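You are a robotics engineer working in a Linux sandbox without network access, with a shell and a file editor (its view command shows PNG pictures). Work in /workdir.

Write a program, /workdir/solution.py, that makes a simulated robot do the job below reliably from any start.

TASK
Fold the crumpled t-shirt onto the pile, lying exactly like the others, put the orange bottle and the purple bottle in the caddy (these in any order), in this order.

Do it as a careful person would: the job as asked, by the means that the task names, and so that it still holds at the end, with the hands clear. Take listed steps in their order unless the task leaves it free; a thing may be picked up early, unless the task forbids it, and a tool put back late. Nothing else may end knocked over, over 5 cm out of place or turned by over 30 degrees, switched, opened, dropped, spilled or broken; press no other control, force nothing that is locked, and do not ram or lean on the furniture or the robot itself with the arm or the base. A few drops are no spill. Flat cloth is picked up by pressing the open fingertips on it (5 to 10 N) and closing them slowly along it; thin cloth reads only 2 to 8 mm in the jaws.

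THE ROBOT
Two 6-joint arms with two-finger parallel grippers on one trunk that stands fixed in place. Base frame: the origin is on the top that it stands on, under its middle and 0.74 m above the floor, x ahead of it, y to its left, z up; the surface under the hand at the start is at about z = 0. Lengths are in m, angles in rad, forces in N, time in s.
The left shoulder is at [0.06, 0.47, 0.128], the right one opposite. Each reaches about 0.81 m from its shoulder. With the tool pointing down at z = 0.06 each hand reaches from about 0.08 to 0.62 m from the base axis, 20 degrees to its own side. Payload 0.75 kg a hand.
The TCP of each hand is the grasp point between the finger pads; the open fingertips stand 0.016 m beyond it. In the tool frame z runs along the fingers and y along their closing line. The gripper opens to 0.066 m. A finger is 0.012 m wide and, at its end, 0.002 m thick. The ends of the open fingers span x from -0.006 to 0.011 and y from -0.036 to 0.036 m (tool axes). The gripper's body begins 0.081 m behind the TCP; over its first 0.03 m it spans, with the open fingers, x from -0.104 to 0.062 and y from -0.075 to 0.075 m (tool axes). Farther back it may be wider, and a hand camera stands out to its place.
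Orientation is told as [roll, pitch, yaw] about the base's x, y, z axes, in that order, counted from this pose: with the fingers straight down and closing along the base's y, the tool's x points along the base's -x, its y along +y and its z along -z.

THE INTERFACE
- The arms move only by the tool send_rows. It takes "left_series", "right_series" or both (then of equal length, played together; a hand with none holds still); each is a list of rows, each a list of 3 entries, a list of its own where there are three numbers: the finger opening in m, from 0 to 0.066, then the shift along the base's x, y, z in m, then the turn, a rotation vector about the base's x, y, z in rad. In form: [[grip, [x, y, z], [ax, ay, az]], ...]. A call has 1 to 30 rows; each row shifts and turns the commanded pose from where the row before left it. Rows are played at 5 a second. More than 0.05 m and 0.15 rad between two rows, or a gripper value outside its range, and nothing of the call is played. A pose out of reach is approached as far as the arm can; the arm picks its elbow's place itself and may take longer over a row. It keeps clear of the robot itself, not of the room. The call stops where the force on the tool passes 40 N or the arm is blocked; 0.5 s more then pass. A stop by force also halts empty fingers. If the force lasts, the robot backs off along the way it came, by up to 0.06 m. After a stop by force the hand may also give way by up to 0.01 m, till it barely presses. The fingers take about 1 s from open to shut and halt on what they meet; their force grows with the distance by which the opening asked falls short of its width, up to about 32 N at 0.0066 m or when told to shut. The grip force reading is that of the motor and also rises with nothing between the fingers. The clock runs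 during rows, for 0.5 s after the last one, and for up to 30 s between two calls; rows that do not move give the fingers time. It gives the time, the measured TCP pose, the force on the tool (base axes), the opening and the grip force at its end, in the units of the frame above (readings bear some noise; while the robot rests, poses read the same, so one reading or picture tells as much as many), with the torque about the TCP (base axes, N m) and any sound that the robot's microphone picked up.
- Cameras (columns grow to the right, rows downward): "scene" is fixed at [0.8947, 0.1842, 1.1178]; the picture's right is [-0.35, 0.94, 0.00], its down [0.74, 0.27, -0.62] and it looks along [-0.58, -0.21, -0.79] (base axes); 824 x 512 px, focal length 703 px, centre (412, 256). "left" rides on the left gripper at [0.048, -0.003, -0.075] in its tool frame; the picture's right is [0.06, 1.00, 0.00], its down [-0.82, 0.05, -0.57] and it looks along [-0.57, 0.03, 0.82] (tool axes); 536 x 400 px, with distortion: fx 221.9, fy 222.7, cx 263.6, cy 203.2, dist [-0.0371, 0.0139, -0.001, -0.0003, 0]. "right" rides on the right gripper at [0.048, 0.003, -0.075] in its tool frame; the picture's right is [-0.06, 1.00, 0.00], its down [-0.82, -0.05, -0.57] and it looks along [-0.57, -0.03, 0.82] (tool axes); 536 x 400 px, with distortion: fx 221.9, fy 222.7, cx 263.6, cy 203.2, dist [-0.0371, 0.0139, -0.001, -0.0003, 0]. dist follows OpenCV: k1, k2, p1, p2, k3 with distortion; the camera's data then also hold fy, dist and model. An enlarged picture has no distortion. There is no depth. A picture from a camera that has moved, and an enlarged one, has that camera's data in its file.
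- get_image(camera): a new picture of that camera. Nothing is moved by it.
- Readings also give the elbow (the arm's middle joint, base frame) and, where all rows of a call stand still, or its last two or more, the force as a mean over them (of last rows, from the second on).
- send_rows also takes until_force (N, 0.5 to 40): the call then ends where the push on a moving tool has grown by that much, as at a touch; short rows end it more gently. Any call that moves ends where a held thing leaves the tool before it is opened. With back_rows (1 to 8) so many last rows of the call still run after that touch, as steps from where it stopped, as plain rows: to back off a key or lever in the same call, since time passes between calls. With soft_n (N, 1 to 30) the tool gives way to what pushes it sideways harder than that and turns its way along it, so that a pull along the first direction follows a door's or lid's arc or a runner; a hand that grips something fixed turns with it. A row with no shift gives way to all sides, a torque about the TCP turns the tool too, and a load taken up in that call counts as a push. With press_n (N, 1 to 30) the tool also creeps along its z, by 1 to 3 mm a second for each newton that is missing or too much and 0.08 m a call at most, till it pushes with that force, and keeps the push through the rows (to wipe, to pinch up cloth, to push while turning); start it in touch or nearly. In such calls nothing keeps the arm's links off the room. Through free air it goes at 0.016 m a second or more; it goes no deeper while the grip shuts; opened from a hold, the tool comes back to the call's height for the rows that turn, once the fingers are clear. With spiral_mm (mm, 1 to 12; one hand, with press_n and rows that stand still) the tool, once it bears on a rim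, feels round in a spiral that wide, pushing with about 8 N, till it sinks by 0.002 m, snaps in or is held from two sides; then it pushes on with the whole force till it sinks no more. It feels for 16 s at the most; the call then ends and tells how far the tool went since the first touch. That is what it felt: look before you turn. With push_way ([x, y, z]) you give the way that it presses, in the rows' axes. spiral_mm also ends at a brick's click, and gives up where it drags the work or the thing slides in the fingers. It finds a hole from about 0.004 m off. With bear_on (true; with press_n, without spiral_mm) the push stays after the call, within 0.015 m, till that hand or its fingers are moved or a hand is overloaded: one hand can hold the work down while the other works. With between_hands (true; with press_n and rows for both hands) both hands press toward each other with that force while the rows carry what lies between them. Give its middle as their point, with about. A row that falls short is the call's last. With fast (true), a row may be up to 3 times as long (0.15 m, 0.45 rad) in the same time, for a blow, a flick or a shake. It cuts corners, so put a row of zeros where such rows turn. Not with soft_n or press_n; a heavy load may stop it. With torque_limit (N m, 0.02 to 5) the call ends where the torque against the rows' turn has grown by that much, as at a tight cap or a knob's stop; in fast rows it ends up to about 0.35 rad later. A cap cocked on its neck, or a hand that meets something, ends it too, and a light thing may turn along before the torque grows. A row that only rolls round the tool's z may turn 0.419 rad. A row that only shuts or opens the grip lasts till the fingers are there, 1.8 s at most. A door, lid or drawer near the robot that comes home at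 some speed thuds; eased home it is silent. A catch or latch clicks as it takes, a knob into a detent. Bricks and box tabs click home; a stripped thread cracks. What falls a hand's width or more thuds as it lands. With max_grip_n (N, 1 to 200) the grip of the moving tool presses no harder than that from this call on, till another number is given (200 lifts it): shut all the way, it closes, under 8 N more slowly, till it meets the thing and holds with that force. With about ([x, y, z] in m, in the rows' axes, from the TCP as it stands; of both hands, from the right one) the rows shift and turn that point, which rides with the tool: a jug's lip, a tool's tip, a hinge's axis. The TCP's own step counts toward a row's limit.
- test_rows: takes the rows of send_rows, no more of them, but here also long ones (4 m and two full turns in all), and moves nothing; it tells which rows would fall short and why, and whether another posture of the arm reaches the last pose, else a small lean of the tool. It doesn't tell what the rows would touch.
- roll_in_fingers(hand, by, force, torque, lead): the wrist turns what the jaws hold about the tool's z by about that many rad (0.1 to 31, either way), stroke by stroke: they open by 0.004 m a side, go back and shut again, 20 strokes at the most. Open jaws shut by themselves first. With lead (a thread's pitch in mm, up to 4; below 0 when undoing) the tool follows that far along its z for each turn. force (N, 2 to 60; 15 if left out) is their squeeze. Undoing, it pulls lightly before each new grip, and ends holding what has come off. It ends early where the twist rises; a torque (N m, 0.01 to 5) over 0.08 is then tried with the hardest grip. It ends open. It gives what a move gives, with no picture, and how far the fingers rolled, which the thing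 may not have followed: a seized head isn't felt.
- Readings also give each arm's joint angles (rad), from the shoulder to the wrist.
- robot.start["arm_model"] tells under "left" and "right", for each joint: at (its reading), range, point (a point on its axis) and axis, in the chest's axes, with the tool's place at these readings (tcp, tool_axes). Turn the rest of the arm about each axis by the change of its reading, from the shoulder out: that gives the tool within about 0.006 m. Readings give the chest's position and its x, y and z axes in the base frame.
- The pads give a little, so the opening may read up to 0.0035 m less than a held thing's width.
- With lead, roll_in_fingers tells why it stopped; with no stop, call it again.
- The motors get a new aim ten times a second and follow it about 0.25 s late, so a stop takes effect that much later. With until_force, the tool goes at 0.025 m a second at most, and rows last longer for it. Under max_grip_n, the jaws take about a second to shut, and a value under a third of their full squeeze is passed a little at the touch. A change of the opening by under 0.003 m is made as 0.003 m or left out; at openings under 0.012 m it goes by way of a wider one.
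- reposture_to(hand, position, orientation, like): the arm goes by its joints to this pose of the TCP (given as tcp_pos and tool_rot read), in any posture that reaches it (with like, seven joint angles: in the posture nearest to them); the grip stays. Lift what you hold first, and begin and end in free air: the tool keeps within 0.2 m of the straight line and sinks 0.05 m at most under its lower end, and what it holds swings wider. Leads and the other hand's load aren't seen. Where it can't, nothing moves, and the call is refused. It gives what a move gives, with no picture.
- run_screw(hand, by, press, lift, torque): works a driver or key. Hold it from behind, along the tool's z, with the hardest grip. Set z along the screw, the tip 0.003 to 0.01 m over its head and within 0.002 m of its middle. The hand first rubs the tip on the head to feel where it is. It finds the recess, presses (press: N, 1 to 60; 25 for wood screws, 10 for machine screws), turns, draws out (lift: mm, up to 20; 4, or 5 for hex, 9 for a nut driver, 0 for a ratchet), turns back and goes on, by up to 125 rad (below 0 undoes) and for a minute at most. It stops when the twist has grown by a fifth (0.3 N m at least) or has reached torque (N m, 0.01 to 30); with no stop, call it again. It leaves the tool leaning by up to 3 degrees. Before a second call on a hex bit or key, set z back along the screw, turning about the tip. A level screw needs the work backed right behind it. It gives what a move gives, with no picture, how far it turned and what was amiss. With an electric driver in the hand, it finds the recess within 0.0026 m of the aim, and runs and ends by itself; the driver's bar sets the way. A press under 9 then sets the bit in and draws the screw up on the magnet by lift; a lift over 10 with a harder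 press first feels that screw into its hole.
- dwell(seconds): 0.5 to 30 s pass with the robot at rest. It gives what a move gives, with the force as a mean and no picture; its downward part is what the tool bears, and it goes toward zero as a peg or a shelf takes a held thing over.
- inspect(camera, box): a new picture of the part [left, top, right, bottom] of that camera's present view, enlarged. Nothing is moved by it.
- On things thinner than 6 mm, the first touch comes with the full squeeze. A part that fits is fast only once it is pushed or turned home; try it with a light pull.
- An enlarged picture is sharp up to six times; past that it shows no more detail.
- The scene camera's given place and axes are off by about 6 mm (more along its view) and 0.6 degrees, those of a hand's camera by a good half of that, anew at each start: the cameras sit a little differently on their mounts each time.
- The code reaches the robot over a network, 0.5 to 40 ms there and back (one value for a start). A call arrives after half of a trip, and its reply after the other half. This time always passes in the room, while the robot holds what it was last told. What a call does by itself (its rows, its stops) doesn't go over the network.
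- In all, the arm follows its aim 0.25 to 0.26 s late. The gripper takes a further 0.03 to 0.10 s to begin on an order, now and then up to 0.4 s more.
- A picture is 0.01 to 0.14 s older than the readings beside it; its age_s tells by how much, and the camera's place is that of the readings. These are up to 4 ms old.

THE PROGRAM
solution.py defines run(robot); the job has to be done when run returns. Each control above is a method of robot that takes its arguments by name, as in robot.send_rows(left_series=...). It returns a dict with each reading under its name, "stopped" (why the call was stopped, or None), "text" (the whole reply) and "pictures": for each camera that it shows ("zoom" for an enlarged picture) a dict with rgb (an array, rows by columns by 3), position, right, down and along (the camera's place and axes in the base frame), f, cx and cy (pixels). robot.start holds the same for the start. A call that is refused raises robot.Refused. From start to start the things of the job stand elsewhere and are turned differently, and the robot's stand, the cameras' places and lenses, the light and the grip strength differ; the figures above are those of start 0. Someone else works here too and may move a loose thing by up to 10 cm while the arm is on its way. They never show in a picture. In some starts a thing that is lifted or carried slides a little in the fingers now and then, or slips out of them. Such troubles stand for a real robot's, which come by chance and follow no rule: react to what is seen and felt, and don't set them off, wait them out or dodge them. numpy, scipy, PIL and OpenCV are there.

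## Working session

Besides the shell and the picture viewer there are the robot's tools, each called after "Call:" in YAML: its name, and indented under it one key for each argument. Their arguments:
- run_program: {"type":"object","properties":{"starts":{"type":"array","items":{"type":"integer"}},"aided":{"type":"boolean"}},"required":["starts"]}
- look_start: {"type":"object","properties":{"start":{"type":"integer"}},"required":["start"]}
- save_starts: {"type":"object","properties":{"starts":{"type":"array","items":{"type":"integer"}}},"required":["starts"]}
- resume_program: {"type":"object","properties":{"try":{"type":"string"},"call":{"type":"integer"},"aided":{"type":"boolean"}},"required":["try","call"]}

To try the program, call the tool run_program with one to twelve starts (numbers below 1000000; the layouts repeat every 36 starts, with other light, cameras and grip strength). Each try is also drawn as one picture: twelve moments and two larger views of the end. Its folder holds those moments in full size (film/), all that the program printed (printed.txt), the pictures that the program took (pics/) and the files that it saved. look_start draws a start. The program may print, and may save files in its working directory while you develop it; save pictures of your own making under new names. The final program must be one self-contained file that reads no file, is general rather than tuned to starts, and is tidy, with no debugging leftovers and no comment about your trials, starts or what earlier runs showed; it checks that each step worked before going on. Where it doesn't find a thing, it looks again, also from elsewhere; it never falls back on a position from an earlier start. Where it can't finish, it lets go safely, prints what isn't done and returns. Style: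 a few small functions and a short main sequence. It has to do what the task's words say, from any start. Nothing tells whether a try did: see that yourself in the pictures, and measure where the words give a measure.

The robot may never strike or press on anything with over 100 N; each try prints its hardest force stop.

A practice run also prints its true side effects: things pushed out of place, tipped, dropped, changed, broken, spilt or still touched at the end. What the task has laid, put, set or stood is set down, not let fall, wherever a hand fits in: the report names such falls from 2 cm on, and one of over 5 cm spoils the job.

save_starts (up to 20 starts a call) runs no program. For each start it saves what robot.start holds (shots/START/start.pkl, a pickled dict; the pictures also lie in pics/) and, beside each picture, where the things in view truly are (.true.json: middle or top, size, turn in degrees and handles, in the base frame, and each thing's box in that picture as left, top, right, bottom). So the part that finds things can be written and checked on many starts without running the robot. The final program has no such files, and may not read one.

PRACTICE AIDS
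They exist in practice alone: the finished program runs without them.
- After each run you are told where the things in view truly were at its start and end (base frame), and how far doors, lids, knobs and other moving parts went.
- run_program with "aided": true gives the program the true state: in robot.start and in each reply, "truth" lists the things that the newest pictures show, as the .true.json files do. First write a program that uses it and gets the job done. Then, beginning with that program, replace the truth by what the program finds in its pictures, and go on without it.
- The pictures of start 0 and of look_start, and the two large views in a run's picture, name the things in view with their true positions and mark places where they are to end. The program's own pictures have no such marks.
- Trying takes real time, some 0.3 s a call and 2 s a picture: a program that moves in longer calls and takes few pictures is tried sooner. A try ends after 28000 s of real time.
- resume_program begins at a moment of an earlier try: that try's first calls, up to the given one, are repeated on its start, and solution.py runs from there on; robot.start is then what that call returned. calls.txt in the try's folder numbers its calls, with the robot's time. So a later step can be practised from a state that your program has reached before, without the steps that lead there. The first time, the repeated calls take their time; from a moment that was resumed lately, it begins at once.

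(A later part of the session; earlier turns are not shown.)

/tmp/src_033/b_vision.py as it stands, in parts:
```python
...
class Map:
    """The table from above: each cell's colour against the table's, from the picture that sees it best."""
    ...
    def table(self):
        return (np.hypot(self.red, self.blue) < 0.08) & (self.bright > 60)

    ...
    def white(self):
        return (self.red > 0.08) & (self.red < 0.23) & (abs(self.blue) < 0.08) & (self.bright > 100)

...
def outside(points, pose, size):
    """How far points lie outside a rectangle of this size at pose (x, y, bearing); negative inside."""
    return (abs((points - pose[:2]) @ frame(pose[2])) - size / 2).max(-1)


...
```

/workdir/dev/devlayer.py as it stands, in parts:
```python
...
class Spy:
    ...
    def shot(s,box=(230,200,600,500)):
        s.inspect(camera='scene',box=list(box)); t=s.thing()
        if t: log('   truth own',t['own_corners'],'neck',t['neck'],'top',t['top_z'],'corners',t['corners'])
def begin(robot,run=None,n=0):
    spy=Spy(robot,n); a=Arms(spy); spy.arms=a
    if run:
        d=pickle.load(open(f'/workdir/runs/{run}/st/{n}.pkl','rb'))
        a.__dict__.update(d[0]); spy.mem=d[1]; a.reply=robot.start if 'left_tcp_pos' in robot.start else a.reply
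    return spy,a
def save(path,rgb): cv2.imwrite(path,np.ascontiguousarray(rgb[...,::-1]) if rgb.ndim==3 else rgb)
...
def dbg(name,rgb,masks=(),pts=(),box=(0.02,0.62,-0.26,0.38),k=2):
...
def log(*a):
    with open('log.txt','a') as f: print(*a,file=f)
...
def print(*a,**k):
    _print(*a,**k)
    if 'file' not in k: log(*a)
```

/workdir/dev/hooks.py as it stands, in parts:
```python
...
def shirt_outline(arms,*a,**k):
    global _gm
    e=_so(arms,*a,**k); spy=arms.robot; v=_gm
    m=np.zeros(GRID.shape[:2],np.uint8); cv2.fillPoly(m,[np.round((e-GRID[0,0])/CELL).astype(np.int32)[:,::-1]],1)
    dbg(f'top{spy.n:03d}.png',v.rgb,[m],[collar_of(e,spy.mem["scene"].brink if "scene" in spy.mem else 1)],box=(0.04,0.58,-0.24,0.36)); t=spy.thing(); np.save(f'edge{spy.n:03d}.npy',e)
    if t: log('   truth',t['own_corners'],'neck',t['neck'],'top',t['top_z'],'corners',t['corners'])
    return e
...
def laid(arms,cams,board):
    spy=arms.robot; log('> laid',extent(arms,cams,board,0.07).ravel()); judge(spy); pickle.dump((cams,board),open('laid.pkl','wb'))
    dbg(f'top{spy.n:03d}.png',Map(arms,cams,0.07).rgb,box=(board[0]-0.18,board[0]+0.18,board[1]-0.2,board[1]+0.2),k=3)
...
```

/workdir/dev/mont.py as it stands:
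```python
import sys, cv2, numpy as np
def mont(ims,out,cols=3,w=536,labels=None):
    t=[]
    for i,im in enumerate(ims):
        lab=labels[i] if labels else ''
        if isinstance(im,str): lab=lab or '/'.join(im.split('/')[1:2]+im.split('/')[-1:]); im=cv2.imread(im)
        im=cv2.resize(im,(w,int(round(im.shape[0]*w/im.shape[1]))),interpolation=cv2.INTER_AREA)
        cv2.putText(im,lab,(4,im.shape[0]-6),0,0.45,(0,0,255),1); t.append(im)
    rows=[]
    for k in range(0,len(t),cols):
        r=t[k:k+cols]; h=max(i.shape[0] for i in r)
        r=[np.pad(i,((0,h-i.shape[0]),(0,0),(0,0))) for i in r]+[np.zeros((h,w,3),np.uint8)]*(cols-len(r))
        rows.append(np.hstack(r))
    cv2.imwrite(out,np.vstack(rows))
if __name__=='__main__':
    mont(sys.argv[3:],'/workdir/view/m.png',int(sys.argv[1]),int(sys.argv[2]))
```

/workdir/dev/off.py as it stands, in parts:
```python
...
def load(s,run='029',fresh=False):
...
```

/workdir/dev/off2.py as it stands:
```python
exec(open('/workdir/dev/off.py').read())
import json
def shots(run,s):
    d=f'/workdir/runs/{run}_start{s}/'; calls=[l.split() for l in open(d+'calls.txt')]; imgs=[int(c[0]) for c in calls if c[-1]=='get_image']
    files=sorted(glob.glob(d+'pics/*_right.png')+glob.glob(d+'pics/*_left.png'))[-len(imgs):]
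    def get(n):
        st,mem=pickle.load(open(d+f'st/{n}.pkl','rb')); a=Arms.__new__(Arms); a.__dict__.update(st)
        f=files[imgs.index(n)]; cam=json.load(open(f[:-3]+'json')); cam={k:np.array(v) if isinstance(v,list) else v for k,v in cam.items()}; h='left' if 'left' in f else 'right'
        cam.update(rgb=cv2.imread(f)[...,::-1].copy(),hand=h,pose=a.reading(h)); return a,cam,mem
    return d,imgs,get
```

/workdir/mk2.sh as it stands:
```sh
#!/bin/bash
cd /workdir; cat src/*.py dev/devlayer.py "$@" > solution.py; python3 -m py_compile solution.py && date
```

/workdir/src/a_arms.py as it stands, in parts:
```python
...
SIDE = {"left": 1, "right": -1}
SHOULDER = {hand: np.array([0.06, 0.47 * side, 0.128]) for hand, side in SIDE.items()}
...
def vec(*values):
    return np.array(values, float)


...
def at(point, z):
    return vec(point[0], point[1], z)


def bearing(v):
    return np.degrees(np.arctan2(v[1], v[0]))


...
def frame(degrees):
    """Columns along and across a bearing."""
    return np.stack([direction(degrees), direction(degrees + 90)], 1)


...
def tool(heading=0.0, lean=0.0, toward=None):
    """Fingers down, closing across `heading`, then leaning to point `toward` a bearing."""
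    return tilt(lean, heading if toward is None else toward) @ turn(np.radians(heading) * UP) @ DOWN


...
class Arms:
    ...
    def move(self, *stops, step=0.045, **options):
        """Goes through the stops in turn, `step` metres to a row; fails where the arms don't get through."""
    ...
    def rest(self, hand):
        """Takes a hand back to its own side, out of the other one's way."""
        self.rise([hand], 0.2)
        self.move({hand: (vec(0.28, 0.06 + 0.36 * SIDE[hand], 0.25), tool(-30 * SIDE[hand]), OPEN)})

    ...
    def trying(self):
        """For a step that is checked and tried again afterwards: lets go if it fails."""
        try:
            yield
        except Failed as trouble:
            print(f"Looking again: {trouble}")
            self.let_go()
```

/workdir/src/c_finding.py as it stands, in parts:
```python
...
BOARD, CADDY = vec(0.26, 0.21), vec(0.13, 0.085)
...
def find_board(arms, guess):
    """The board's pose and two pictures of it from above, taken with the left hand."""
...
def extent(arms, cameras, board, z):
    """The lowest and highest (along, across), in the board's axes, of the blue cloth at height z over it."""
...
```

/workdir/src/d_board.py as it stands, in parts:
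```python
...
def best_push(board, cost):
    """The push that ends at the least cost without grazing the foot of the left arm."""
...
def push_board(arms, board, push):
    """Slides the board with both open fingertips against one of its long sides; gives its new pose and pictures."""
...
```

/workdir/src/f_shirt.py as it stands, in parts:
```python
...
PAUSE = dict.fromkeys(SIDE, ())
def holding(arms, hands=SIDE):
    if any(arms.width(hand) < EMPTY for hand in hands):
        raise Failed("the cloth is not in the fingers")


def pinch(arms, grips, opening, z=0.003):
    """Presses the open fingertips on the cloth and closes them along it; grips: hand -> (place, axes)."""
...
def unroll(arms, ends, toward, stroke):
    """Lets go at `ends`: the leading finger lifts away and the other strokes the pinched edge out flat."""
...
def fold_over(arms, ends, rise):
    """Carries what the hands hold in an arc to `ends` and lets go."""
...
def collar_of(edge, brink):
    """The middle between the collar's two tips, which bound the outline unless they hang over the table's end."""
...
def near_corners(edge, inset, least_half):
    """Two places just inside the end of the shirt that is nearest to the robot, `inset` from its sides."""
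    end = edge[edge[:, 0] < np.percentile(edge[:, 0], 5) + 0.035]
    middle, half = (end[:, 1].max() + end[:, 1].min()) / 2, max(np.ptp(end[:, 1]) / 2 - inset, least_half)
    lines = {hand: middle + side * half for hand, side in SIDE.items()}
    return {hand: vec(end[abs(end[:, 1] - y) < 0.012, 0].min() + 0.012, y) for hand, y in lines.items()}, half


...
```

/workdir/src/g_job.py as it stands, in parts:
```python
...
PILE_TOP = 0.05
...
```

View /workdir/runs/040_start6/film.png

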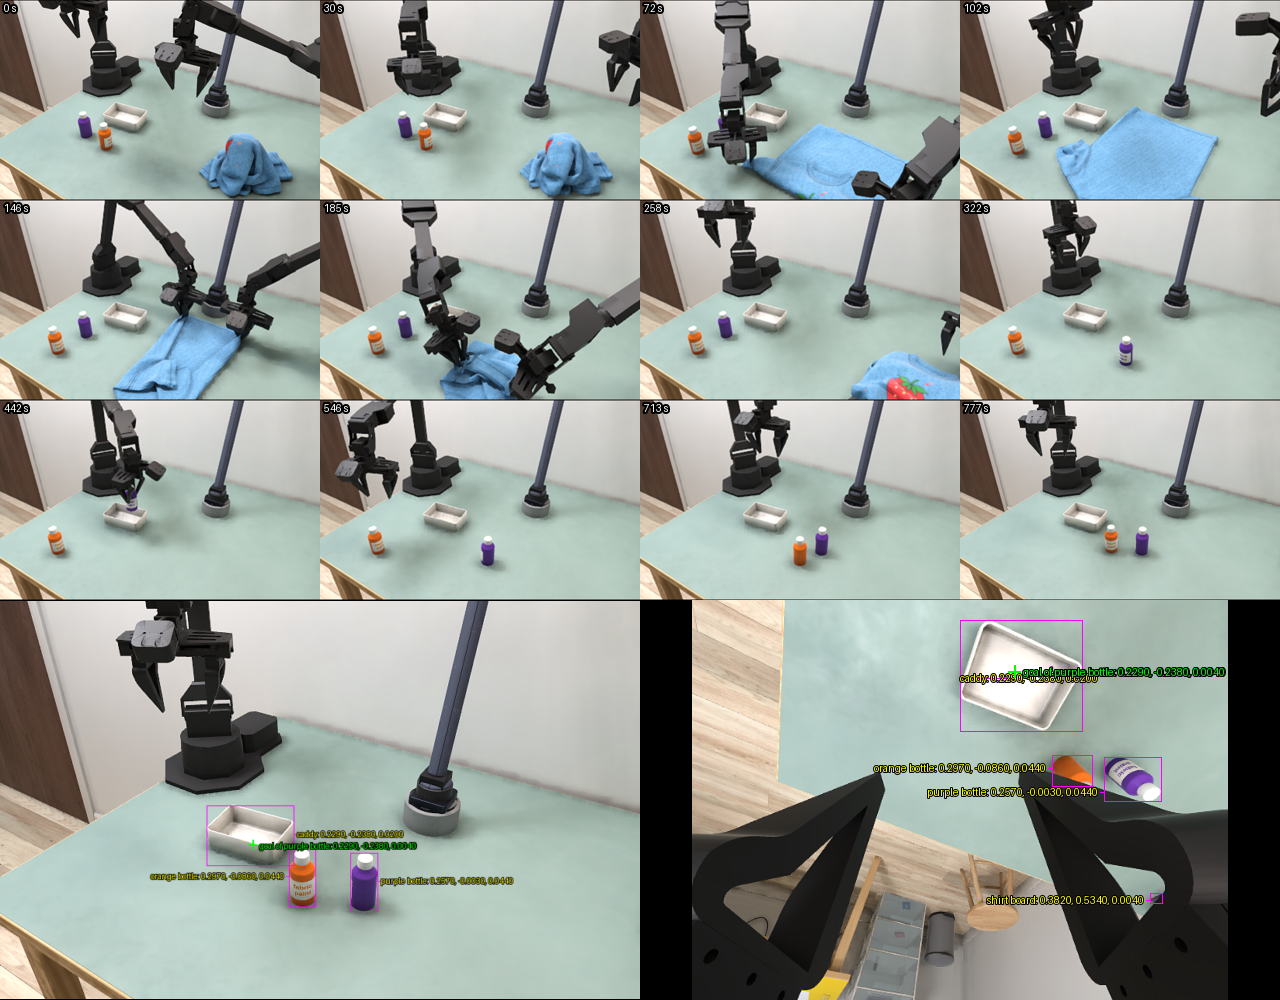

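```bash
cd /workdir && cat dev/off.py; grep -h '^below' runs/040_*/log.txt | awk '{printf "%s/%s ", $2,$3}'; echo; for d in runs/040_*; do echo "$d: $(grep -E '^(push|back|> lay|> laid)' $d/log.txt | tr '\n' ' ' | tr -s ' ' | cut -c1-520)"; done
```

```text
import glob,sys,os,pickle,time
exec(''.join(open(f).read() for f in sorted(glob.glob('/workdir/src/*.py')))+open('/workdir/dev/devlayer.py').read())
sys.path.insert(0,'/workdir/dev'); from mont import mont
STARTS=[0,2,3,6,7,9,10,19,21,25,29,31]
class A: pass
def load(s,run='029',fresh=False):
    cams,truths=pickle.load(open(f'/workdir/runs/{run}_start{s}/views.pkl','rb')); a=A(); f=f'/tmp/cal{run}_{s}.pkl'
    if os.path.exists(f) and not fresh: a.errors,a.lens=pickle.load(open(f,'rb'))
    else:
        free={h:clear_of_fingers([c for c in cams if c['hand']==h]) for h in SIDE}
        t=time.time(); a.errors=calibrate(cams,free); print(s,'cal time',round(time.time()-t,1))
        a.lens={h:dict(free=free[h]) for h in SIDE}
        for h in SIDE: a.lens[h]['tint']=table_tint(a,[c for c in cams if c['hand']==h])
        pickle.dump((a.errors,a.lens),open(f,'wb'))
    T={}
    for t in truths:
        for x in t: T.setdefault(x['name'],x)
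    return a,cams,T
0/1224 1/957 49/1265 26/826 1/1548 2/869 0/1545 0/805 0/753 0/1008 0/1314 0/804 0/984 0/918 0/1523 1/931 0/1480 0/976 40/933 0/875 0/945 0/1267 301/950 224/663 181/642 287/699 266/772 275/811 234/643 341/1269 159/590 206/799 156/567 
runs/040_start0: push [ 0.356 0.554 -0.466] [ -0.227 -12. ] [ 0.331 0.328 -12.466] > lay 0.21799998092651335 [ 0.326 0.33 -14.352] [-0.106 -0.09 0.112 0.095] > laid [-0.121 -0.104 0.116 0.11 ] push [ 0.326 0.331 -14.132] [ 0.228 12. ] [ 0.358 0.556 -2.132] back [ 0.36 0.558 -3.197] [ 0.356 0.554 -0.466] 
runs/040_start10: push [0.353 0.513 9.404] [ -0.197 -20. ] [ 0.351 0.315 -10.596] > lay 0.24599999713897674 [ 0.345 0.316 -12.531] [-0.106 -0.089 0.112 0.095] 
runs/040_start12: push [0.329 0.486 1.665] [ -0.212 -20. ] [ 0.298 0.276 -18.335] > lay 0.23200003242492645 [ 0.299 0.274 -19.304] [-0.107 -0.087 0.107 0.094] > laid [-0.119 -0.101 0.123 0.091] push [ 0.3 0.274 -19.21 ] [ 0.213 20. ] [0.334 0.484 0.79 ] back [0.334 0.487 1.755] [0.329 0.486 1.665] 
runs/040_start17: push [ 0.332 0.474 16.581] [ -0.197 -28. ] [ 0.341 0.277 -11.419] > lay 0.2250000019073483 [ 0.343 0.274 -11.349] [-0.105 -0.088 0.111 0.095] > laid [-0.117 -0.101 0.119 0.096] push [ 0.346 0.274 -10.75 ] [ 0.198 24. ] [ 0.342 0.472 13.25 ] back [ 0.345 0.48 14.746] [ 0.332 0.474 16.581] 
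runs/040_start2: push [0.318 0.51 9.365] [ -0.247 -20. ] [ 0.315 0.263 -10.635] > lay 0.23779998569488497 [ 0.311 0.262 -12.466] [-0.106 -0.09 0.112 0.094] > laid [-0.123 -0.103 0.122 0.113] push [ 0.312 0.262 -12.198] [ 0.248 20. ] [0.322 0.509 7.802] back [0.325 0.518 7.881] [0.318 0.51 9.365] 
runs/040_start20: push [ 0.301 0.421 -15.029] [-0.157 12. ] [ 0.276 0.265 -3.029] > lay 0.2350000181198117 [ 0.282 0.289 -5.038] [-0.105 -0.101 0.113 0.084] > laid [-0.118 -0.115 0.128 0.091] push [ 0.283 0.289 -5.148] [ 0.133 -8. ] [ 0.304 0.42 -13.148] back [ 0.306 0.426 -13.074] [ 0.301 0.421 -15.029] 
runs/040_start23: push [ 0.346 0.424 13.323] [ -0.152 -28. ] [ 0.344 0.272 -14.677] > lay 0.22299999237060514 [ 0.345 0.284 -15.544] [-0.106 -0.091 0.113 0.095] > laid [-0.128 -0.109 0.115 0.099] push [ 0.345 0.284 -15.213] [ 0.148 28. ] [ 0.348 0.432 12.787] back [ 0.35 0.441 13.624] [ 0.346 0.424 13.323] 
runs/040_start25: push [0.3 0.534 7.569] [ -0.257 -20. ] [ 0.289 0.276 -12.431] > lay 0.22019999999999978 [ 0.287 0.273 -13.234] [-0.106 -0.087 0.11 0.095] > laid [-0.12 -0.098 0.128 0.106] push [ 0.287 0.274 -12.766] [ 0.263 16. ] [0.309 0.536 3.234] back [0.291 0.544 3.846] [0.3 0.534 7.569] 
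runs/040_start31: push [ 0.359 0.547 -24.209] [-0.247 24. ] [ 0.307 0.305 -0.209] > lay 0.22399999046325653 [ 0.298 0.3 -2.409] [-0.105 -0.089 0.111 0.094] > laid [-0.111 -0.101 0.131 0.103] push [ 0.299 0.3 -2.366] [ 0.258 -24. ] [ 0.363 0.549 -26.366] back [ 0.365 0.558 -26.522] [ 0.359 0.547 -24.209] 
runs/040_start33: push [0.33 0.518 5.276] [ -0.212 -16. ] [ 0.32 0.305 -10.724] > lay 0.23900000190734833 [ 0.319 0.306 -11.617] [-0.107 -0.089 0.111 0.096] > laid [-0.112 -0.106 0.143 0.11 ] push [ 0.318 0.306 -11.303] [ 0.213 16. ] [0.33 0.519 4.697] back [0.328 0.528 6.1 ] [0.33 0.518 5.276] 
runs/040_start4: push [ 0.324 0.428 -13.235] [-0.142 0. ] [ 0.291 0.289 -13.235] > lay 0.2300000066757199 [ 0.295 0.296 -15.027] [-0.107 -0.088 0.11 0.095] > laid [-0.122 -0.099 0.129 0.107] push [ 0.295 0.297 -14.805] [0.133 4. ] [ 0.325 0.426 -10.805] back [ 0.325 0.431 -10.101] [ 0.324 0.428 -13.235] 
runs/040_start6: push [ 0.387 0.531 -14.933] [-0.272 0. ] [ 0.317 0.267 -14.933] > lay 0.22399999046325653 [ 0.31 0.266 -16.83 ] [-0.106 -0.089 0.111 0.094] > laid [-0.082 -0.147 0.137 0.087] push [ 0.279 0.249 73.629] [-0.042 -8. ] [ 0.319 0.235 65.629] back [ 0.322 0.26 -17.077] [ 0.387 0.531 -14.933] push [ 0.322 0.26 -17.077] [0.278 8. ] [ 0.385 0.53 -9.077] back [ 0.39 0.533 -9.643] [ 0.387 0.531 -14.933] 
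```

```bash
cd /workdir && cat > /tmp/t1.py <<'E'
exec(open('/workdir/dev/off2.py').read())
d,imgs,get=shots('040',6)
out=[]
for n in (186,206,512):
    a,cam,mem=get(n); v=Map(a,[cam],0.04); c=np.array([0.231,-0.238,-81.])
    im=v.rgb.copy(); im[v.table()&v.seen]=(0,255,0); im[v.white()&v.seen]=(255,0,0)
    A=dbg(None,v.rgb,box=(0.1,0.36,-0.37,-0.11),k=3); B=dbg(None,im,box=(0.1,0.36,-0.37,-0.11),k=3)
    out.append(np.hstack([cv2.resize(cam['rgb'],(523,390)),A,B]))
    print(a.lens['right']['tint'])
save('/workdir/view/m.png',np.vstack(out))
E
python3 /tmp/t1.py
```

```text
[-0.047 -0.077]
[-0.047 -0.077]
[-0.047 -0.077]
```

View /workdir/view/m.png

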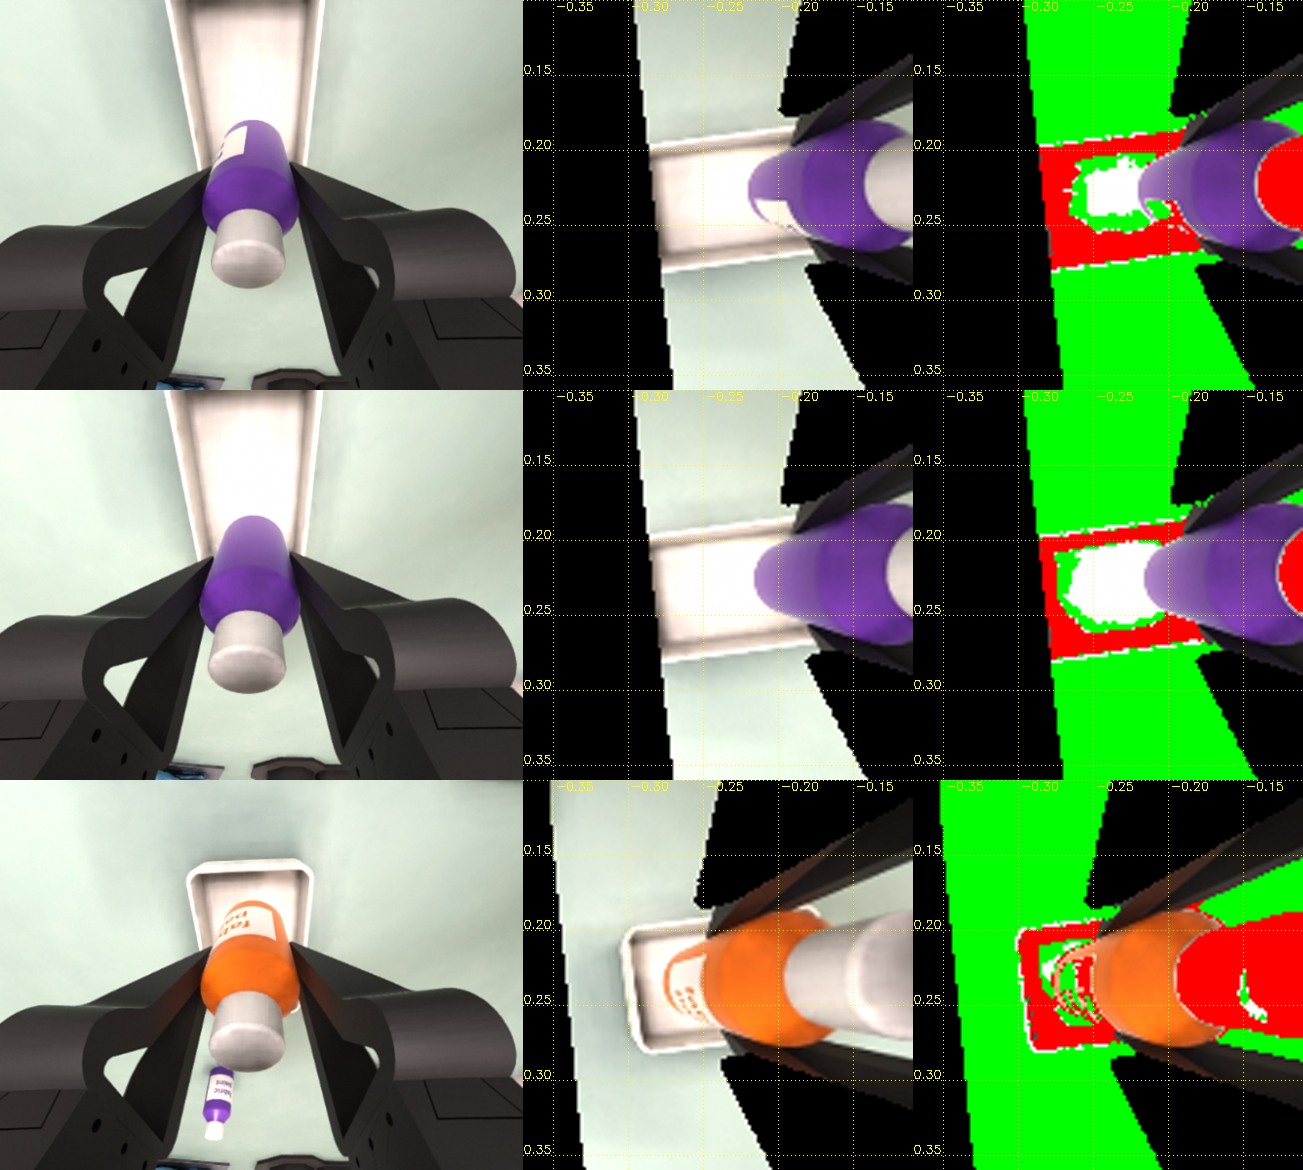

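```bash
cd /workdir && fs=""; for s in 0 2 4 6 12 17 20 23 25 31 33; do f=$(ls runs/040_start$s/top*.png | tail -1); fs="$fs $f"; echo "$s $(grep 'true corners' runs/040_start$s/log.txt)"; done; python3 dev/mont.py 4 400 $fs
```

```text
0 > true corners [[-107, -106], [-88, 85], [104, -95], [106, 99]] neck [-115, 15] top 0.093 open 0.33
2 > true corners [[-113, -74], [-104, 99], [108, -102], [121, 95]] neck [-120, 24] top 0.081 open 0.35
4 > true corners [[-107, 103], [-100, -85], [111, 89], [122, -90]] neck [-119, 6] top 0.095 open 0.33
6 > true corners [[-102, 83], [-86, -103], [112, 88], [118, -96]] neck [-106, -7] top 0.088 open 0.33
12 > true corners [[-110, -91], [-101, 73], [111, 85], [120, -95]] neck [-116, -11] top 0.087 open 0.31
17 > true corners [[-111, 74], [-102, -87], [110, 88], [117, -85]] neck [-111, 3] top 0.09 open 0.31
20 > true corners [[-114, -55], [-93, 103], [112, -94], [124, 74]] neck [-116, 16] top 0.09 open 0.32
23 > true corners [[-133, 76], [-104, -119], [86, -84], [102, 96]] neck [-122, 8] top 0.092 open 0.32
25 > true corners [[-107, -85], [-104, 82], [111, 94], [122, -95]] neck [-118, 3] top 0.094 open 0.33
31 > true corners [[-99, -89], [-97, 81], [114, 79], [127, -88]] neck [-105, -18] top 0.091 open 0.31
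33 > true corners [[-109, -67], [-95, 83], [121, -98], [125, 91]] neck [-106, 4] top 0.095 open 0.33
```

View /workdir/view/m.png

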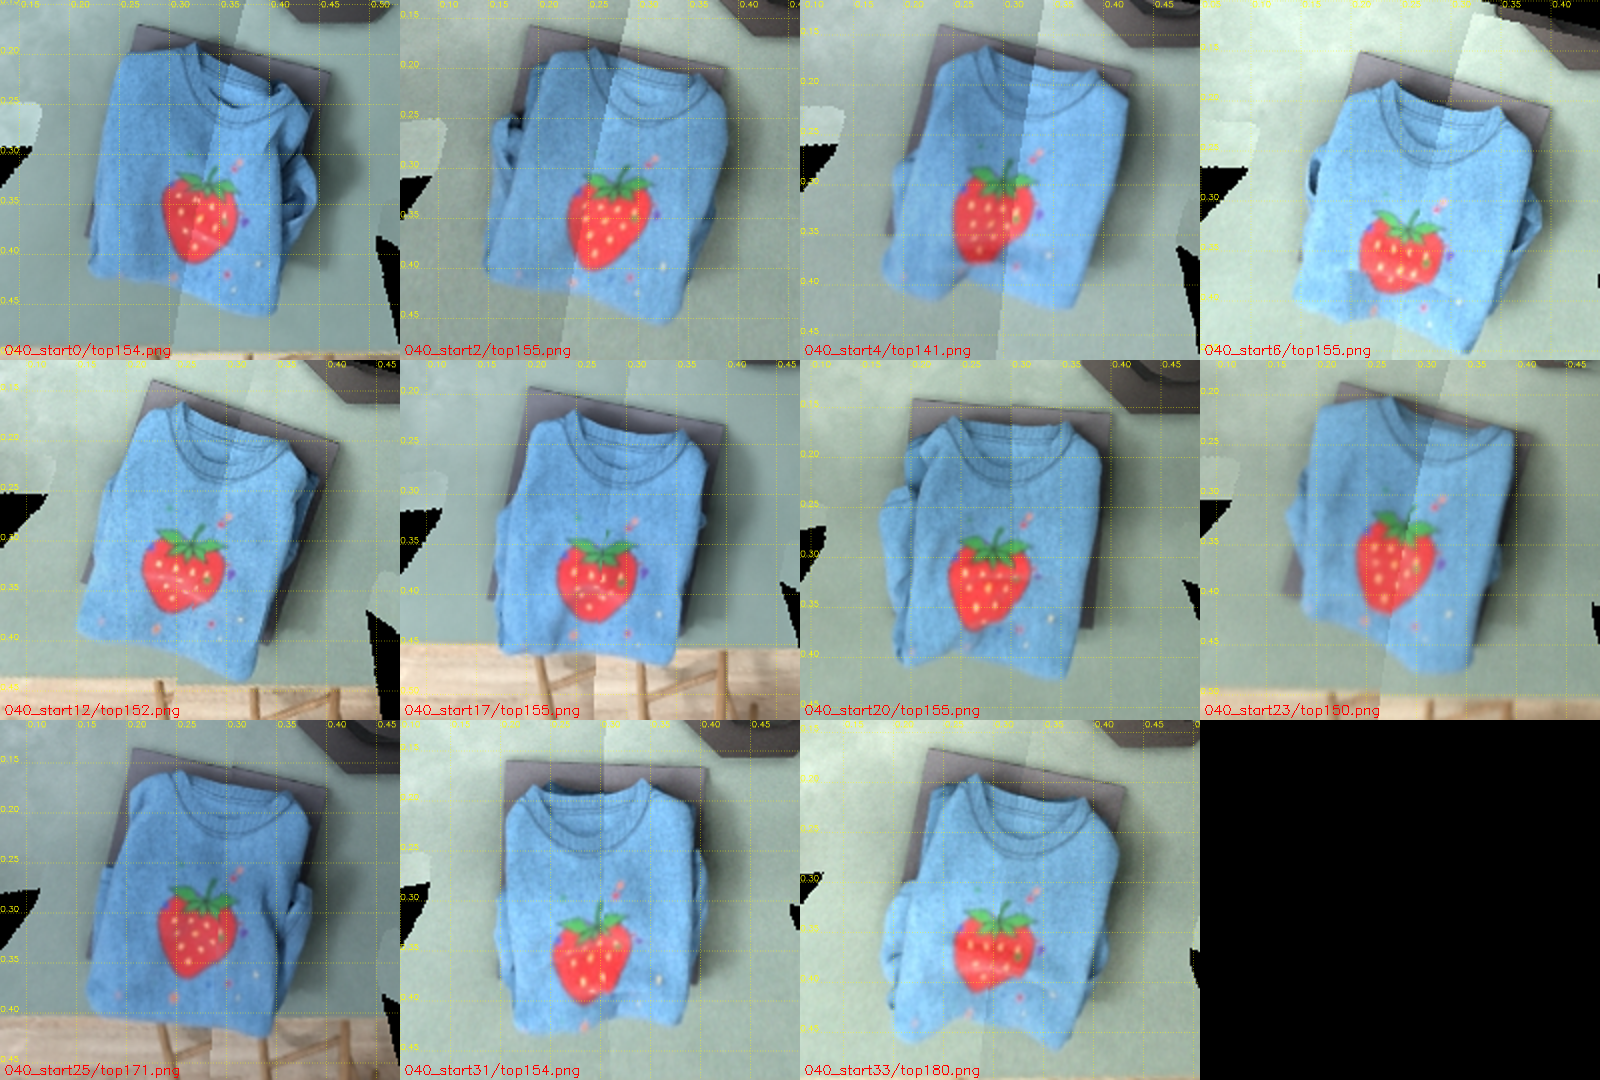

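```bash
cd /workdir && fs=""; for s in 0 2 6 20 25 33 12 17; do f=$(ls runs/040_start$s/top*.png | tail -3 | head -2); fs="$fs $f"; done; python3 - $fs <<'E'
import sys,cv2,numpy as np
ims=[]
for f in sys.argv[1:]:
    im=cv2.imread(f)[0:520,130:450].copy(); cv2.putText(im,f.split('_')[1],(5,510),0,0.5,(0,0,255),1); ims.append(im)
rows=[np.hstack([ims[2*k+j] for k in range(r,r+4) for j in (0,1)][:8]) for r in (0,4)]
im=np.vstack(rows); cv2.imwrite('/workdir/view/m.png',cv2.resize(im,None,fx=0.72,fy=0.72,interpolation=cv2.INTER_AREA))
E
```

```text
(no output)
```

View /workdir/view/m.png

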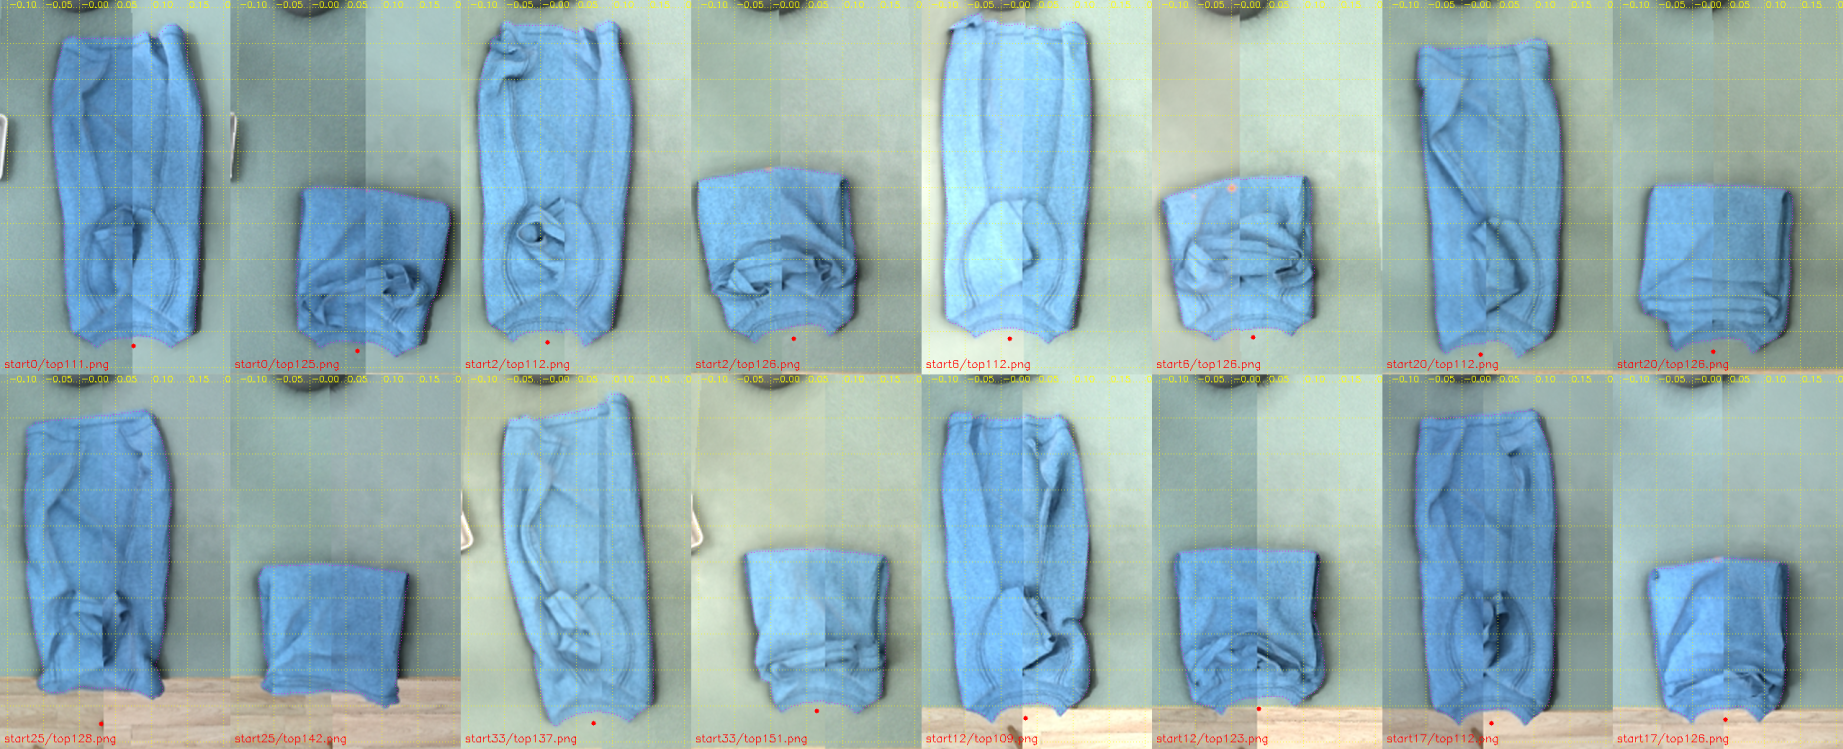

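```bash
cd /workdir && cat dev/e31.py; cat > /tmp/t2.py <<'E'
exec(open('/workdir/dev/off.py').read())
for s in (0,2,4,6,10,12,17,20,23,25,31,33):
    fs=sorted(glob.glob(f'/workdir/runs/040_start{s}/edge*.npy')); n=int(fs[-2][-7:-4])
    st,mem=pickle.load(open(f'/workdir/runs/040_start{s}/st/{n}.pkl','rb')); br=mem['scene'].brink
    e=np.load(fs[-2]); c=collar_of(e,br); foot=e[e[:,0]<e[:,0].min()+0.04]; foot=(foot.max(0)+foot.min(0))/2
    ax=frame(bearing(c-foot)); al,ac=((e-c)@ax).T
    print(s,n,'brink',round(br,3),c,'len',round(-np.percentile(al,3),3),[int(1000*al[abs(ac-y)<0.003].max()) if (abs(ac-y)<0.003).any() else None for y in (-0.08,-0.07,-0.06,-0.05,0,0.05,0.06,0.07,0.08)],'w',[(int(1000*ac[abs(al+l)<0.004].min()),int(1000*ac[abs(al+l)<0.004].max())) for l in (0.05,0.12,0.21,0.39)])
E
python3 /tmp/t2.py
```

```text
def run(robot):
    spy,arms=begin(robot,'034_start10',38); M=spy.mem
    global shirt_outline
    so=shirt_outline; shirt_outline=lambda *a: np.load('/workdir/runs/034_start10/edge038.npy')
    global holding
    def holding(arms,hands=SIDE):
        spy.shot(); raise Failed('stop')
    global pinch
    p=pinch
    def pinch(*a):
        p(*a); snap(arms,'right'); spy.shot((380,300,620,470))
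    try: spread_by_cuffs(arms,M['heap'],0.1)
    except Failed as e: print('FAILED',spy.n,str(e)[:200])
0 111 brink 0.562 [0.52  0.075] len 0.435 [-18, -12, -5, -1, -12, 1, 0, -7, -11] w [(-89, 86), (-93, 95), (-96, 100), (-94, 89)]
2 112 brink 0.564 [0.515 0.01 ] len 0.442 [-23, -17, -9, -1, -16, 1, -2, -8, -14] w [(-87, 92), (-92, 99), (-94, 105), (-97, 96)]
4 98 brink 0.562 [0.518 0.033] len 0.431 [-25, -16, -8, -2, -15, 2, 0, -5, -12] w [(-86, 97), (-91, 100), (-92, 106), (-93, 92)]
6 112 brink 0.568 [0.51  0.012] len 0.442 [-19, -16, -10, -2, -15, 2, -1, -7, -12] w [(-91, 90), (-93, 96), (-95, 104), (-96, 97)]
10 112 brink 0.572 [0.528 0.062] len 0.444 [-12, -6, 0, 0, -12, -3, -3, -11, -17] w [(-89, 88), (-93, 94), (-100, 99), (-95, 96)]
12 109 brink 0.504 [0.516 0.034] len 0.423 [-16, -11, -7, 1, -19, -1, -10, -16, -21] w [(-91, 91), (-93, 86), (-98, 95), (-89, 83)]
17 112 brink 0.508 [0.523 0.041] len 0.43 [-23, -17, -12, -4, -18, 0, -7, -14, -22] w [(-85, 84), (-89, 89), (-92, 94), (-88, 90)]
20 112 brink 0.56 [0.531 0.026] len 0.433 [-234, -130, -14, -2, -14, 2, -1, -7, -13] w [(-62, 101), (-66, 105), (-73, 110), (-90, 91)]
23 107 brink 0.56 [0.533 0.023] len 0.443 [-135, -13, -7, -1, -12, 1, 1, -6, -32] w [(-74, 81), (-76, 85), (-82, 99), (-86, 91)]
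25 128 brink 0.462 [0.524 0.029] len 0.431 [-50, -45, -45, -45, -50, -44, -40, -36, -38] w [(-81, 86), (-88, 89), (-98, 98), (-93, 96)]
31 111 brink 0.556 [0.51  0.065] len 0.428 [-307, -19, -13, -5, -13, 5, 3, -2, -6] w [(-73, 96), (-72, 105), (-68, 113), (-96, 95)]
33 137 brink 0.566 [0.523 0.074] len 0.443 [-111, -30, -3, 0, -15, 0, -6, -11, -17] w [(-72, 86), (-82, 87), (-100, 88), (-96, 82)]
```

```bash
cd /workdir && cat > dev/e40.py <<'E'
def halve(arms, edge, collar, axes):
    corners, half = near_corners(edge, 0.016, 0.064)
    grips = {hand: np.maximum(corner, (0.11, -1)) for hand, corner in corners.items()}
    pinch(arms, {hand: (grips[hand], tool(-90 * side, 25)) for hand, side in SIDE.items()}, 0.04, 0.007)
    fold_over(arms, {hand: at(collar + axes @ vec(corners[hand][0] - grips[hand][0] - 0.04, side * half), 0.02)
                     for hand, side in SIDE.items()}, 0.17)
    return shirt_outline(arms, vec(0.36, collar[1]), z=0.012)

def fetch_pile(arms, board, edge):
    def reach(pose):
        return np.hypot(*pose[:2] + frame(pose[2]) @ vec(0.11, -0.075) - SHOULDER["right"][:2])
    def cost(pose):
        crowding = max(0, 0.016 - outside(edge[::5], pose, BOARD).min()) + max(0, 0.278 - pose[0])
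        crowding += max(0, 0.17 - np.hypot(*pose[:2] + frame(pose[2]) @ vec(-0.12, 0.08) - SHOULDER["left"][:2]))
        return reach(pose) + 5 * crowding + 0.002 * max(0, abs(pose[2]) - 12)
    return push_board(arms, board, best_push(board, cost))

def lay_on_pile(arms, collar, axes, pile, top):
    spy=arms.robot; half=0.068; angle=bearing(axes[:,0])
    def held(along, z):
        return {hand: (at(collar + axes @ vec(along, side * half), z),) for hand, side in SIDE.items()}
    pinch(arms, {hand: (collar + axes @ vec(-0.03, SIDE[hand] * half), tool(angle - 90 * SIDE[hand], 24)) for hand in SIDE}, 0.055, 0.007)
    spy.shot()
    arms.move(*[held(*p) for p in ((-0.045, 0.07), (-0.09, 0.15), (-0.16, 0.22), (-0.18, top + 0.27))], step=0.03)
    spy.shot((230,100,730,500))
    holding(arms)
    def stop(along, up):
        return {hand: (at(pile[:2] + frame(pile[2]) @ vec(along, side * half), top + up), tool(pile[2] - 90 * side, 24))
                for hand, side in SIDE.items()}
    arms.move(stop(0.11, 0.25), PAUSE, PAUSE, step=0.03)
    spy.shot((400,150,824,512))
    holding(arms)
    end=-0.085
    arms.move(stop(0.115, 0.2), *[stop(end + back, up) for back, up in ((0.165, 0.175), (0.11, 0.135), (0.06, 0.09))], step=0.025)
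    spy.shot((400,150,824,512))
    arms.move(stop(end + 0.022, 0.048), stop(end, 0.024), step=0.02)
    spy.shot((400,150,824,512))
    unroll(arms, {hand: place for hand, (place, _) in stop(end, 0.024).items()}, pile[2]+180, 0.03)

def run(robot):
    spy,arms=begin(robot,'040_start2',112); sc=spy.mem['scene']
    edge=np.load('/workdir/runs/040_start2/edge112.npy'); collar=collar_of(edge,sc.brink)
    foot=edge[edge[:,0]<edge[:,0].min()+0.04]; foot=(foot.max(0)+foot.min(0))/2; axes=frame(bearing(collar-foot))
    edge=halve(arms,edge,collar,axes)
    collar=collar_of(edge,sc.brink)
    arms.rest('right')
    home,_=find_board(arms,vec(*sc.pile,0))
    board,cameras=fetch_pile(arms,home,edge)
    box=extent(arms,cameras,board,0.04); log('> lay',board,box.ravel())
    with arms.trying():
        lay_on_pile(arms,collar,axes,board+(*frame(board[2])@box.mean(0),0),PILE_TOP)
    arms.rest('right')
    _,cameras=find_board(arms,board); laid(arms,cameras,board); spy.shot((450,250,824,512))
E
./mk2.sh dev/hooks.py dev/e40.py; cat last.sh ltop.sh show.sh
```

```text
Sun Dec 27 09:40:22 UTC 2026
#!/bin/bash
# last.sh cols width pattern n
cd /workdir; R=$(ls -d runs/* | tail -1); date; python3 dev/mont.py $1 $2 $(ls $R/pics/*.png | grep -E "$3" | tail -$4)
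#!/bin/bash
cd /workdir; R=$(ls -d runs/* | tail -1); date; n=$1; shift; python3 dev/top.py $(ls $R/pics/*zoom.png | tail -$n) "$@"
#!/bin/bash
# show.sh n [cols] : log and rectified last n zooms of the last run
cd /workdir; date; R=$(ls -d runs/* | tail -1); grep '^\[' $R/printed.txt | cut -c1-260; python3 dev/top.py $(ls $R/pics/*zoom.png | tail -$1) -c ${2:-3} -r 0.0011 ${3}
```

Call:
resume_program:
  try: "040_start2"
  call: 112
  aided: true

```text
start 2: the program ran to its end; ended at 252 s after 49 calls; force stops 0; side effects: shirt board was pushed out of place; picture: runs/041_start2/film.png
truly, at the start (base frame, m): painting t-shirt middle [0.261, 0.126, 0.032], its own corners (two of the hem, then the upper outer ends) [[0.34, 0.133, 0.001], [0.268, 0.122, 0.001], [0.207, 0.223, 0.001], [0.319, 0.051, 0.001]], the middle of its top edge [0.175, 0.145, 0.005], 21% lying open; orange bottle middle [0.436, -0.185, 0.044], turned 84.0 degrees; paint caddy top [0.263, -0.24, 0.004], turned -50.0 degrees; purple bottle middle [0.408, -0.296, 0.044], turned 133.0 degrees; caddy middle [0.263, -0.24, 0.02], turned -50.0 degrees
truly, at the end (base frame, m): painting t-shirt middle [0.36, 0.217, 0.042], its own corners (two of the hem, then the upper outer ends) [[0.163, 0.246, 0.076], [0.22, 0.373, 0.066], [0.382, 0.15, 0.028], [0.402, 0.168, 0.032]], the middle of its top edge [0.465, 0.097, 0.002], 44% lying open; orange bottle middle [0.491, -0.355, 0.044], turned 84.0 degrees; paint caddy top [0.263, -0.24, 0.004], turned -50.0 degrees; purple bottle middle [0.408, -0.296, 0.044], turned 133.0 degrees; caddy middle [0.263, -0.24, 0.02], turned -50.0 degrees; folded t-shirt middle [0.304, 0.277, 0.039], turned 75.0 degrees; folded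 t-shirt middle [0.297, 0.279, 0.018], turned 73.0 degrees; shirt board middle [0.299, 0.274, 0.004], turned 74.0 degrees
> true corners [[-126, -75], [-94, 94], [175, -181], [250, -63]] neck [202, -132] top 0.095 open 0.44
```

```bash
cd /workdir && grep -v look runs/041_start2/log.txt | cut -c1-230; python3 dev/mont.py 3 520 runs/041_start2/top1*.png runs/041_start2/pics/*zoom.png
```

```text
[113] halve.pinch:826 t=167.8 w=7 | l [108  92  21] F[ 0 -1  1] g0.0403 | r [110 -54  24] F[0 2 2] g0.04 
[114] halve.pinch:827 t=168.7 w=17 | l [109  93   8] F[-1  0  4] g0.0403 | r [110 -51  11] F[ 0 -1  7] g0.04 
[115] halve.pinch:828 t=174.8 w=91 | l [111  91   6] F[-1  2  8] g0.0044 | r [113 -49  10] F[ 1 -2  9] g0.0041 
[116] halve.fold_over:853 t=180.6 w=155 | l [444  87  27] F[0 0 2] g0.0041 | r [440 -67  28] F[0 1 2] g0.0041 
[117] fold_over.unroll:845 t=186.4 w=211 | l [447  86  19] F[0 0 2] g0.0163 | r [444 -63  18] F[1 0 3] g0.0163 
[118] fold_over.unroll:846 t=188.7 w=241 | l [504  86  29] F[-4  3  1] g0.0603 | r [504 -64  29] F[-5 -4  0] g0.0603 
[119] fold_over.unroll:847 t=189.8 w=250 | l [519  86 114] F[ 1  0 -3] g0.0603 | r [515 -61 108] F[ 0  0 -3] g0.0603 
   truth [[0.514, -0.03, 0.028], [0.478, 0.084, 0.041], [0.41, -0.021, 0.011], [0.394, 0.007, 0.016]] neck [0.517, 0.029, 0.002] top 0.048 corners [[0.506, -0.064, 0.028], [0.504, 0.11, 0.008], [0.323, 0.112, 0.015], [0.327, -0.07
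[127] run.rest:189 t=196.3 w=271 | r [ 280 -298  254] F[3 3 2] g0.0659 
[132] fetch_pile.push_board:601 t=205.8 w=289 | l [327 646  19] F[1 0 2] g0.0644 
[133] fetch_pile.push_board:602 t=207.1 w=291 | l [326 643   2] F[-2  3 21] g0.0648 
[134] fetch_pile.push_board:603 t=212.9 w=307 | l [358 365   6] F[-3  2  1] g0.0644 
[135] fetch_pile.push_board:604 t=214.4 w=310 | l [375 406 163] F[ 1 -1 -2] g0.0644 
push [0.318 0.51  9.476] [ -0.242 -24.   ] [  0.307   0.268 -14.524]
> lay [  0.305   0.271 -16.66 ] [-0.106 -0.09   0.112  0.095]
[140] lay_on_pile.pinch:826 t=223.2 w=330 | l [500  90  15] F[ 2 -1  2] g0.0555 | r [500 -50  20] F[1 1 4] g0.054 
[141] lay_on_pile.pinch:827 t=224.1 w=339 | l [503  89  12] F[-2  2  6] g0.0555 | r [502 -47  16] F[-6 -5 11] g0.054 
[142] lay_on_pile.pinch:828 t=226.6 w=383 | l [505  89   9] F[-4  2  9] g0.0022 | r [500 -41  16] F[0 1 7] g0.0052 
   truth own [[0.498, -0.022, 0.027], [0.502, 0.093, 0.017], [0.427, -0.015, 0.012], [0.411, 0.013, 0.016]] neck [0.531, 0.028, 0.002] top 0.043 corners [[0.531, -0.041, 0.005], [0.506, 0.12, 0.001], [0.346, 0.119, 0.015], [0.344,
[144] run.lay_on_pile:1192 t=230.2 w=438 | l [357  96 308] F[-4  4 -4] g0.0022 | r [354 -45 308] F[-5 -5 -5] g0.0052 
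   truth own [[0.351, -0.026, 0.319], [0.352, 0.1, 0.315], [0.406, -0.031, 0.038], [0.403, -0.005, 0.049]] neck [0.495, 0.013, 0.002] top 0.327 corners [[0.484, -0.073, 0.01], [0.487, 0.093, 0.002], [0.344, 0.123, 0.306], [0.34, -
[146] run.lay_on_pile:1198 t=232.8 w=475 | l [433 303 304] F[-6  1 -4] g0.0022 | r [392 176 294] F[-4 -8 -2] g0.0052 
   truth own [[0.385, 0.184, 0.307], [0.426, 0.307, 0.311], [0.383, 0.152, 0.034], [0.404, 0.167, 0.043]] neck [0.463, 0.099, 0.002] top 0.321 corners [[0.528, 0.148, 0.002], [0.424, 0.331, 0.301], [0.338, 0.185, 0.121], [0.381, 0
[148] run.lay_on_pile:1202 t=235.9 w=521 | l [303 348 142] F[ 4 -1  0] g0.0022 | r [264 214 150] F[ 0 -2  1] g0.0052 
   truth own [[0.26, 0.225, 0.161], [0.296, 0.35, 0.149], [0.382, 0.15, 0.028], [0.403, 0.169, 0.032]] neck [0.465, 0.097, 0.002] top 0.173 corners [[0.529, 0.151, 0.001], [0.294, 0.374, 0.139], [0.235, 0.233, 0.139], [0.425, 0.05
[150] run.lay_on_pile:1204 t=237.7 w=547 | l [246 360  77] F[3 0 1] g0.0022 | r [214 228  73] F[ 0 -5  2] g0.0052 
   truth own [[0.211, 0.239, 0.084], [0.239, 0.362, 0.084], [0.382, 0.15, 0.028], [0.403, 0.168, 0.033]] neck [0.465, 0.097, 0.002] top 0.096 corners [[0.529, 0.151, 0.001], [0.237, 0.388, 0.072], [0.19, 0.21, 0.063], [0.426, 0.05
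[152] lay_on_pile.unroll:845 t=238.8 w=567 | l [246 362  75] F[2 0 2] g0.0163 | r [204 232  69] F[-3 -9  0] g0.0163 
[153] lay_on_pile.unroll:846 t=241.2 w=595 | l [202 377  85] F[ 4 -1 -1] g0.0603 | r [163 246  86] F[ 0 -2  1] g0.0603 
[154] lay_on_pile.unroll:847 t=242.4 w=606 | l [188 380 185] F[-1  0 -2] g0.0603 | r [150 251 159] F[1 4 0] g0.0603 
[155] rest.rise:184 t=243.1 w=610 | r [150 254 201] F[ 1  4 -2] g0.0603 
[156] run.rest:189 t=246.3 w=616 | r [ 281 -301  279] F[4 1 2] g0.0633 
> laid [-0.117 -0.157  0.181  0.091]
> true corners [[-126, -75], [-94, 94], [175, -181], [250, -63]] neck [202, -132] top 0.095 open 0.44
   truth own [[0.163, 0.246, 0.076], [0.22, 0.373, 0.066], [0.382, 0.15, 0.028], [0.402, 0.168, 0.032]] neck [0.465, 0.097, 0.002] top 0.095 corners [[0.529, 0.151, 0.001], [0.237, 0.392, 0.059], [0.163, 0.237, 0.034], [0.426, 0.0
```

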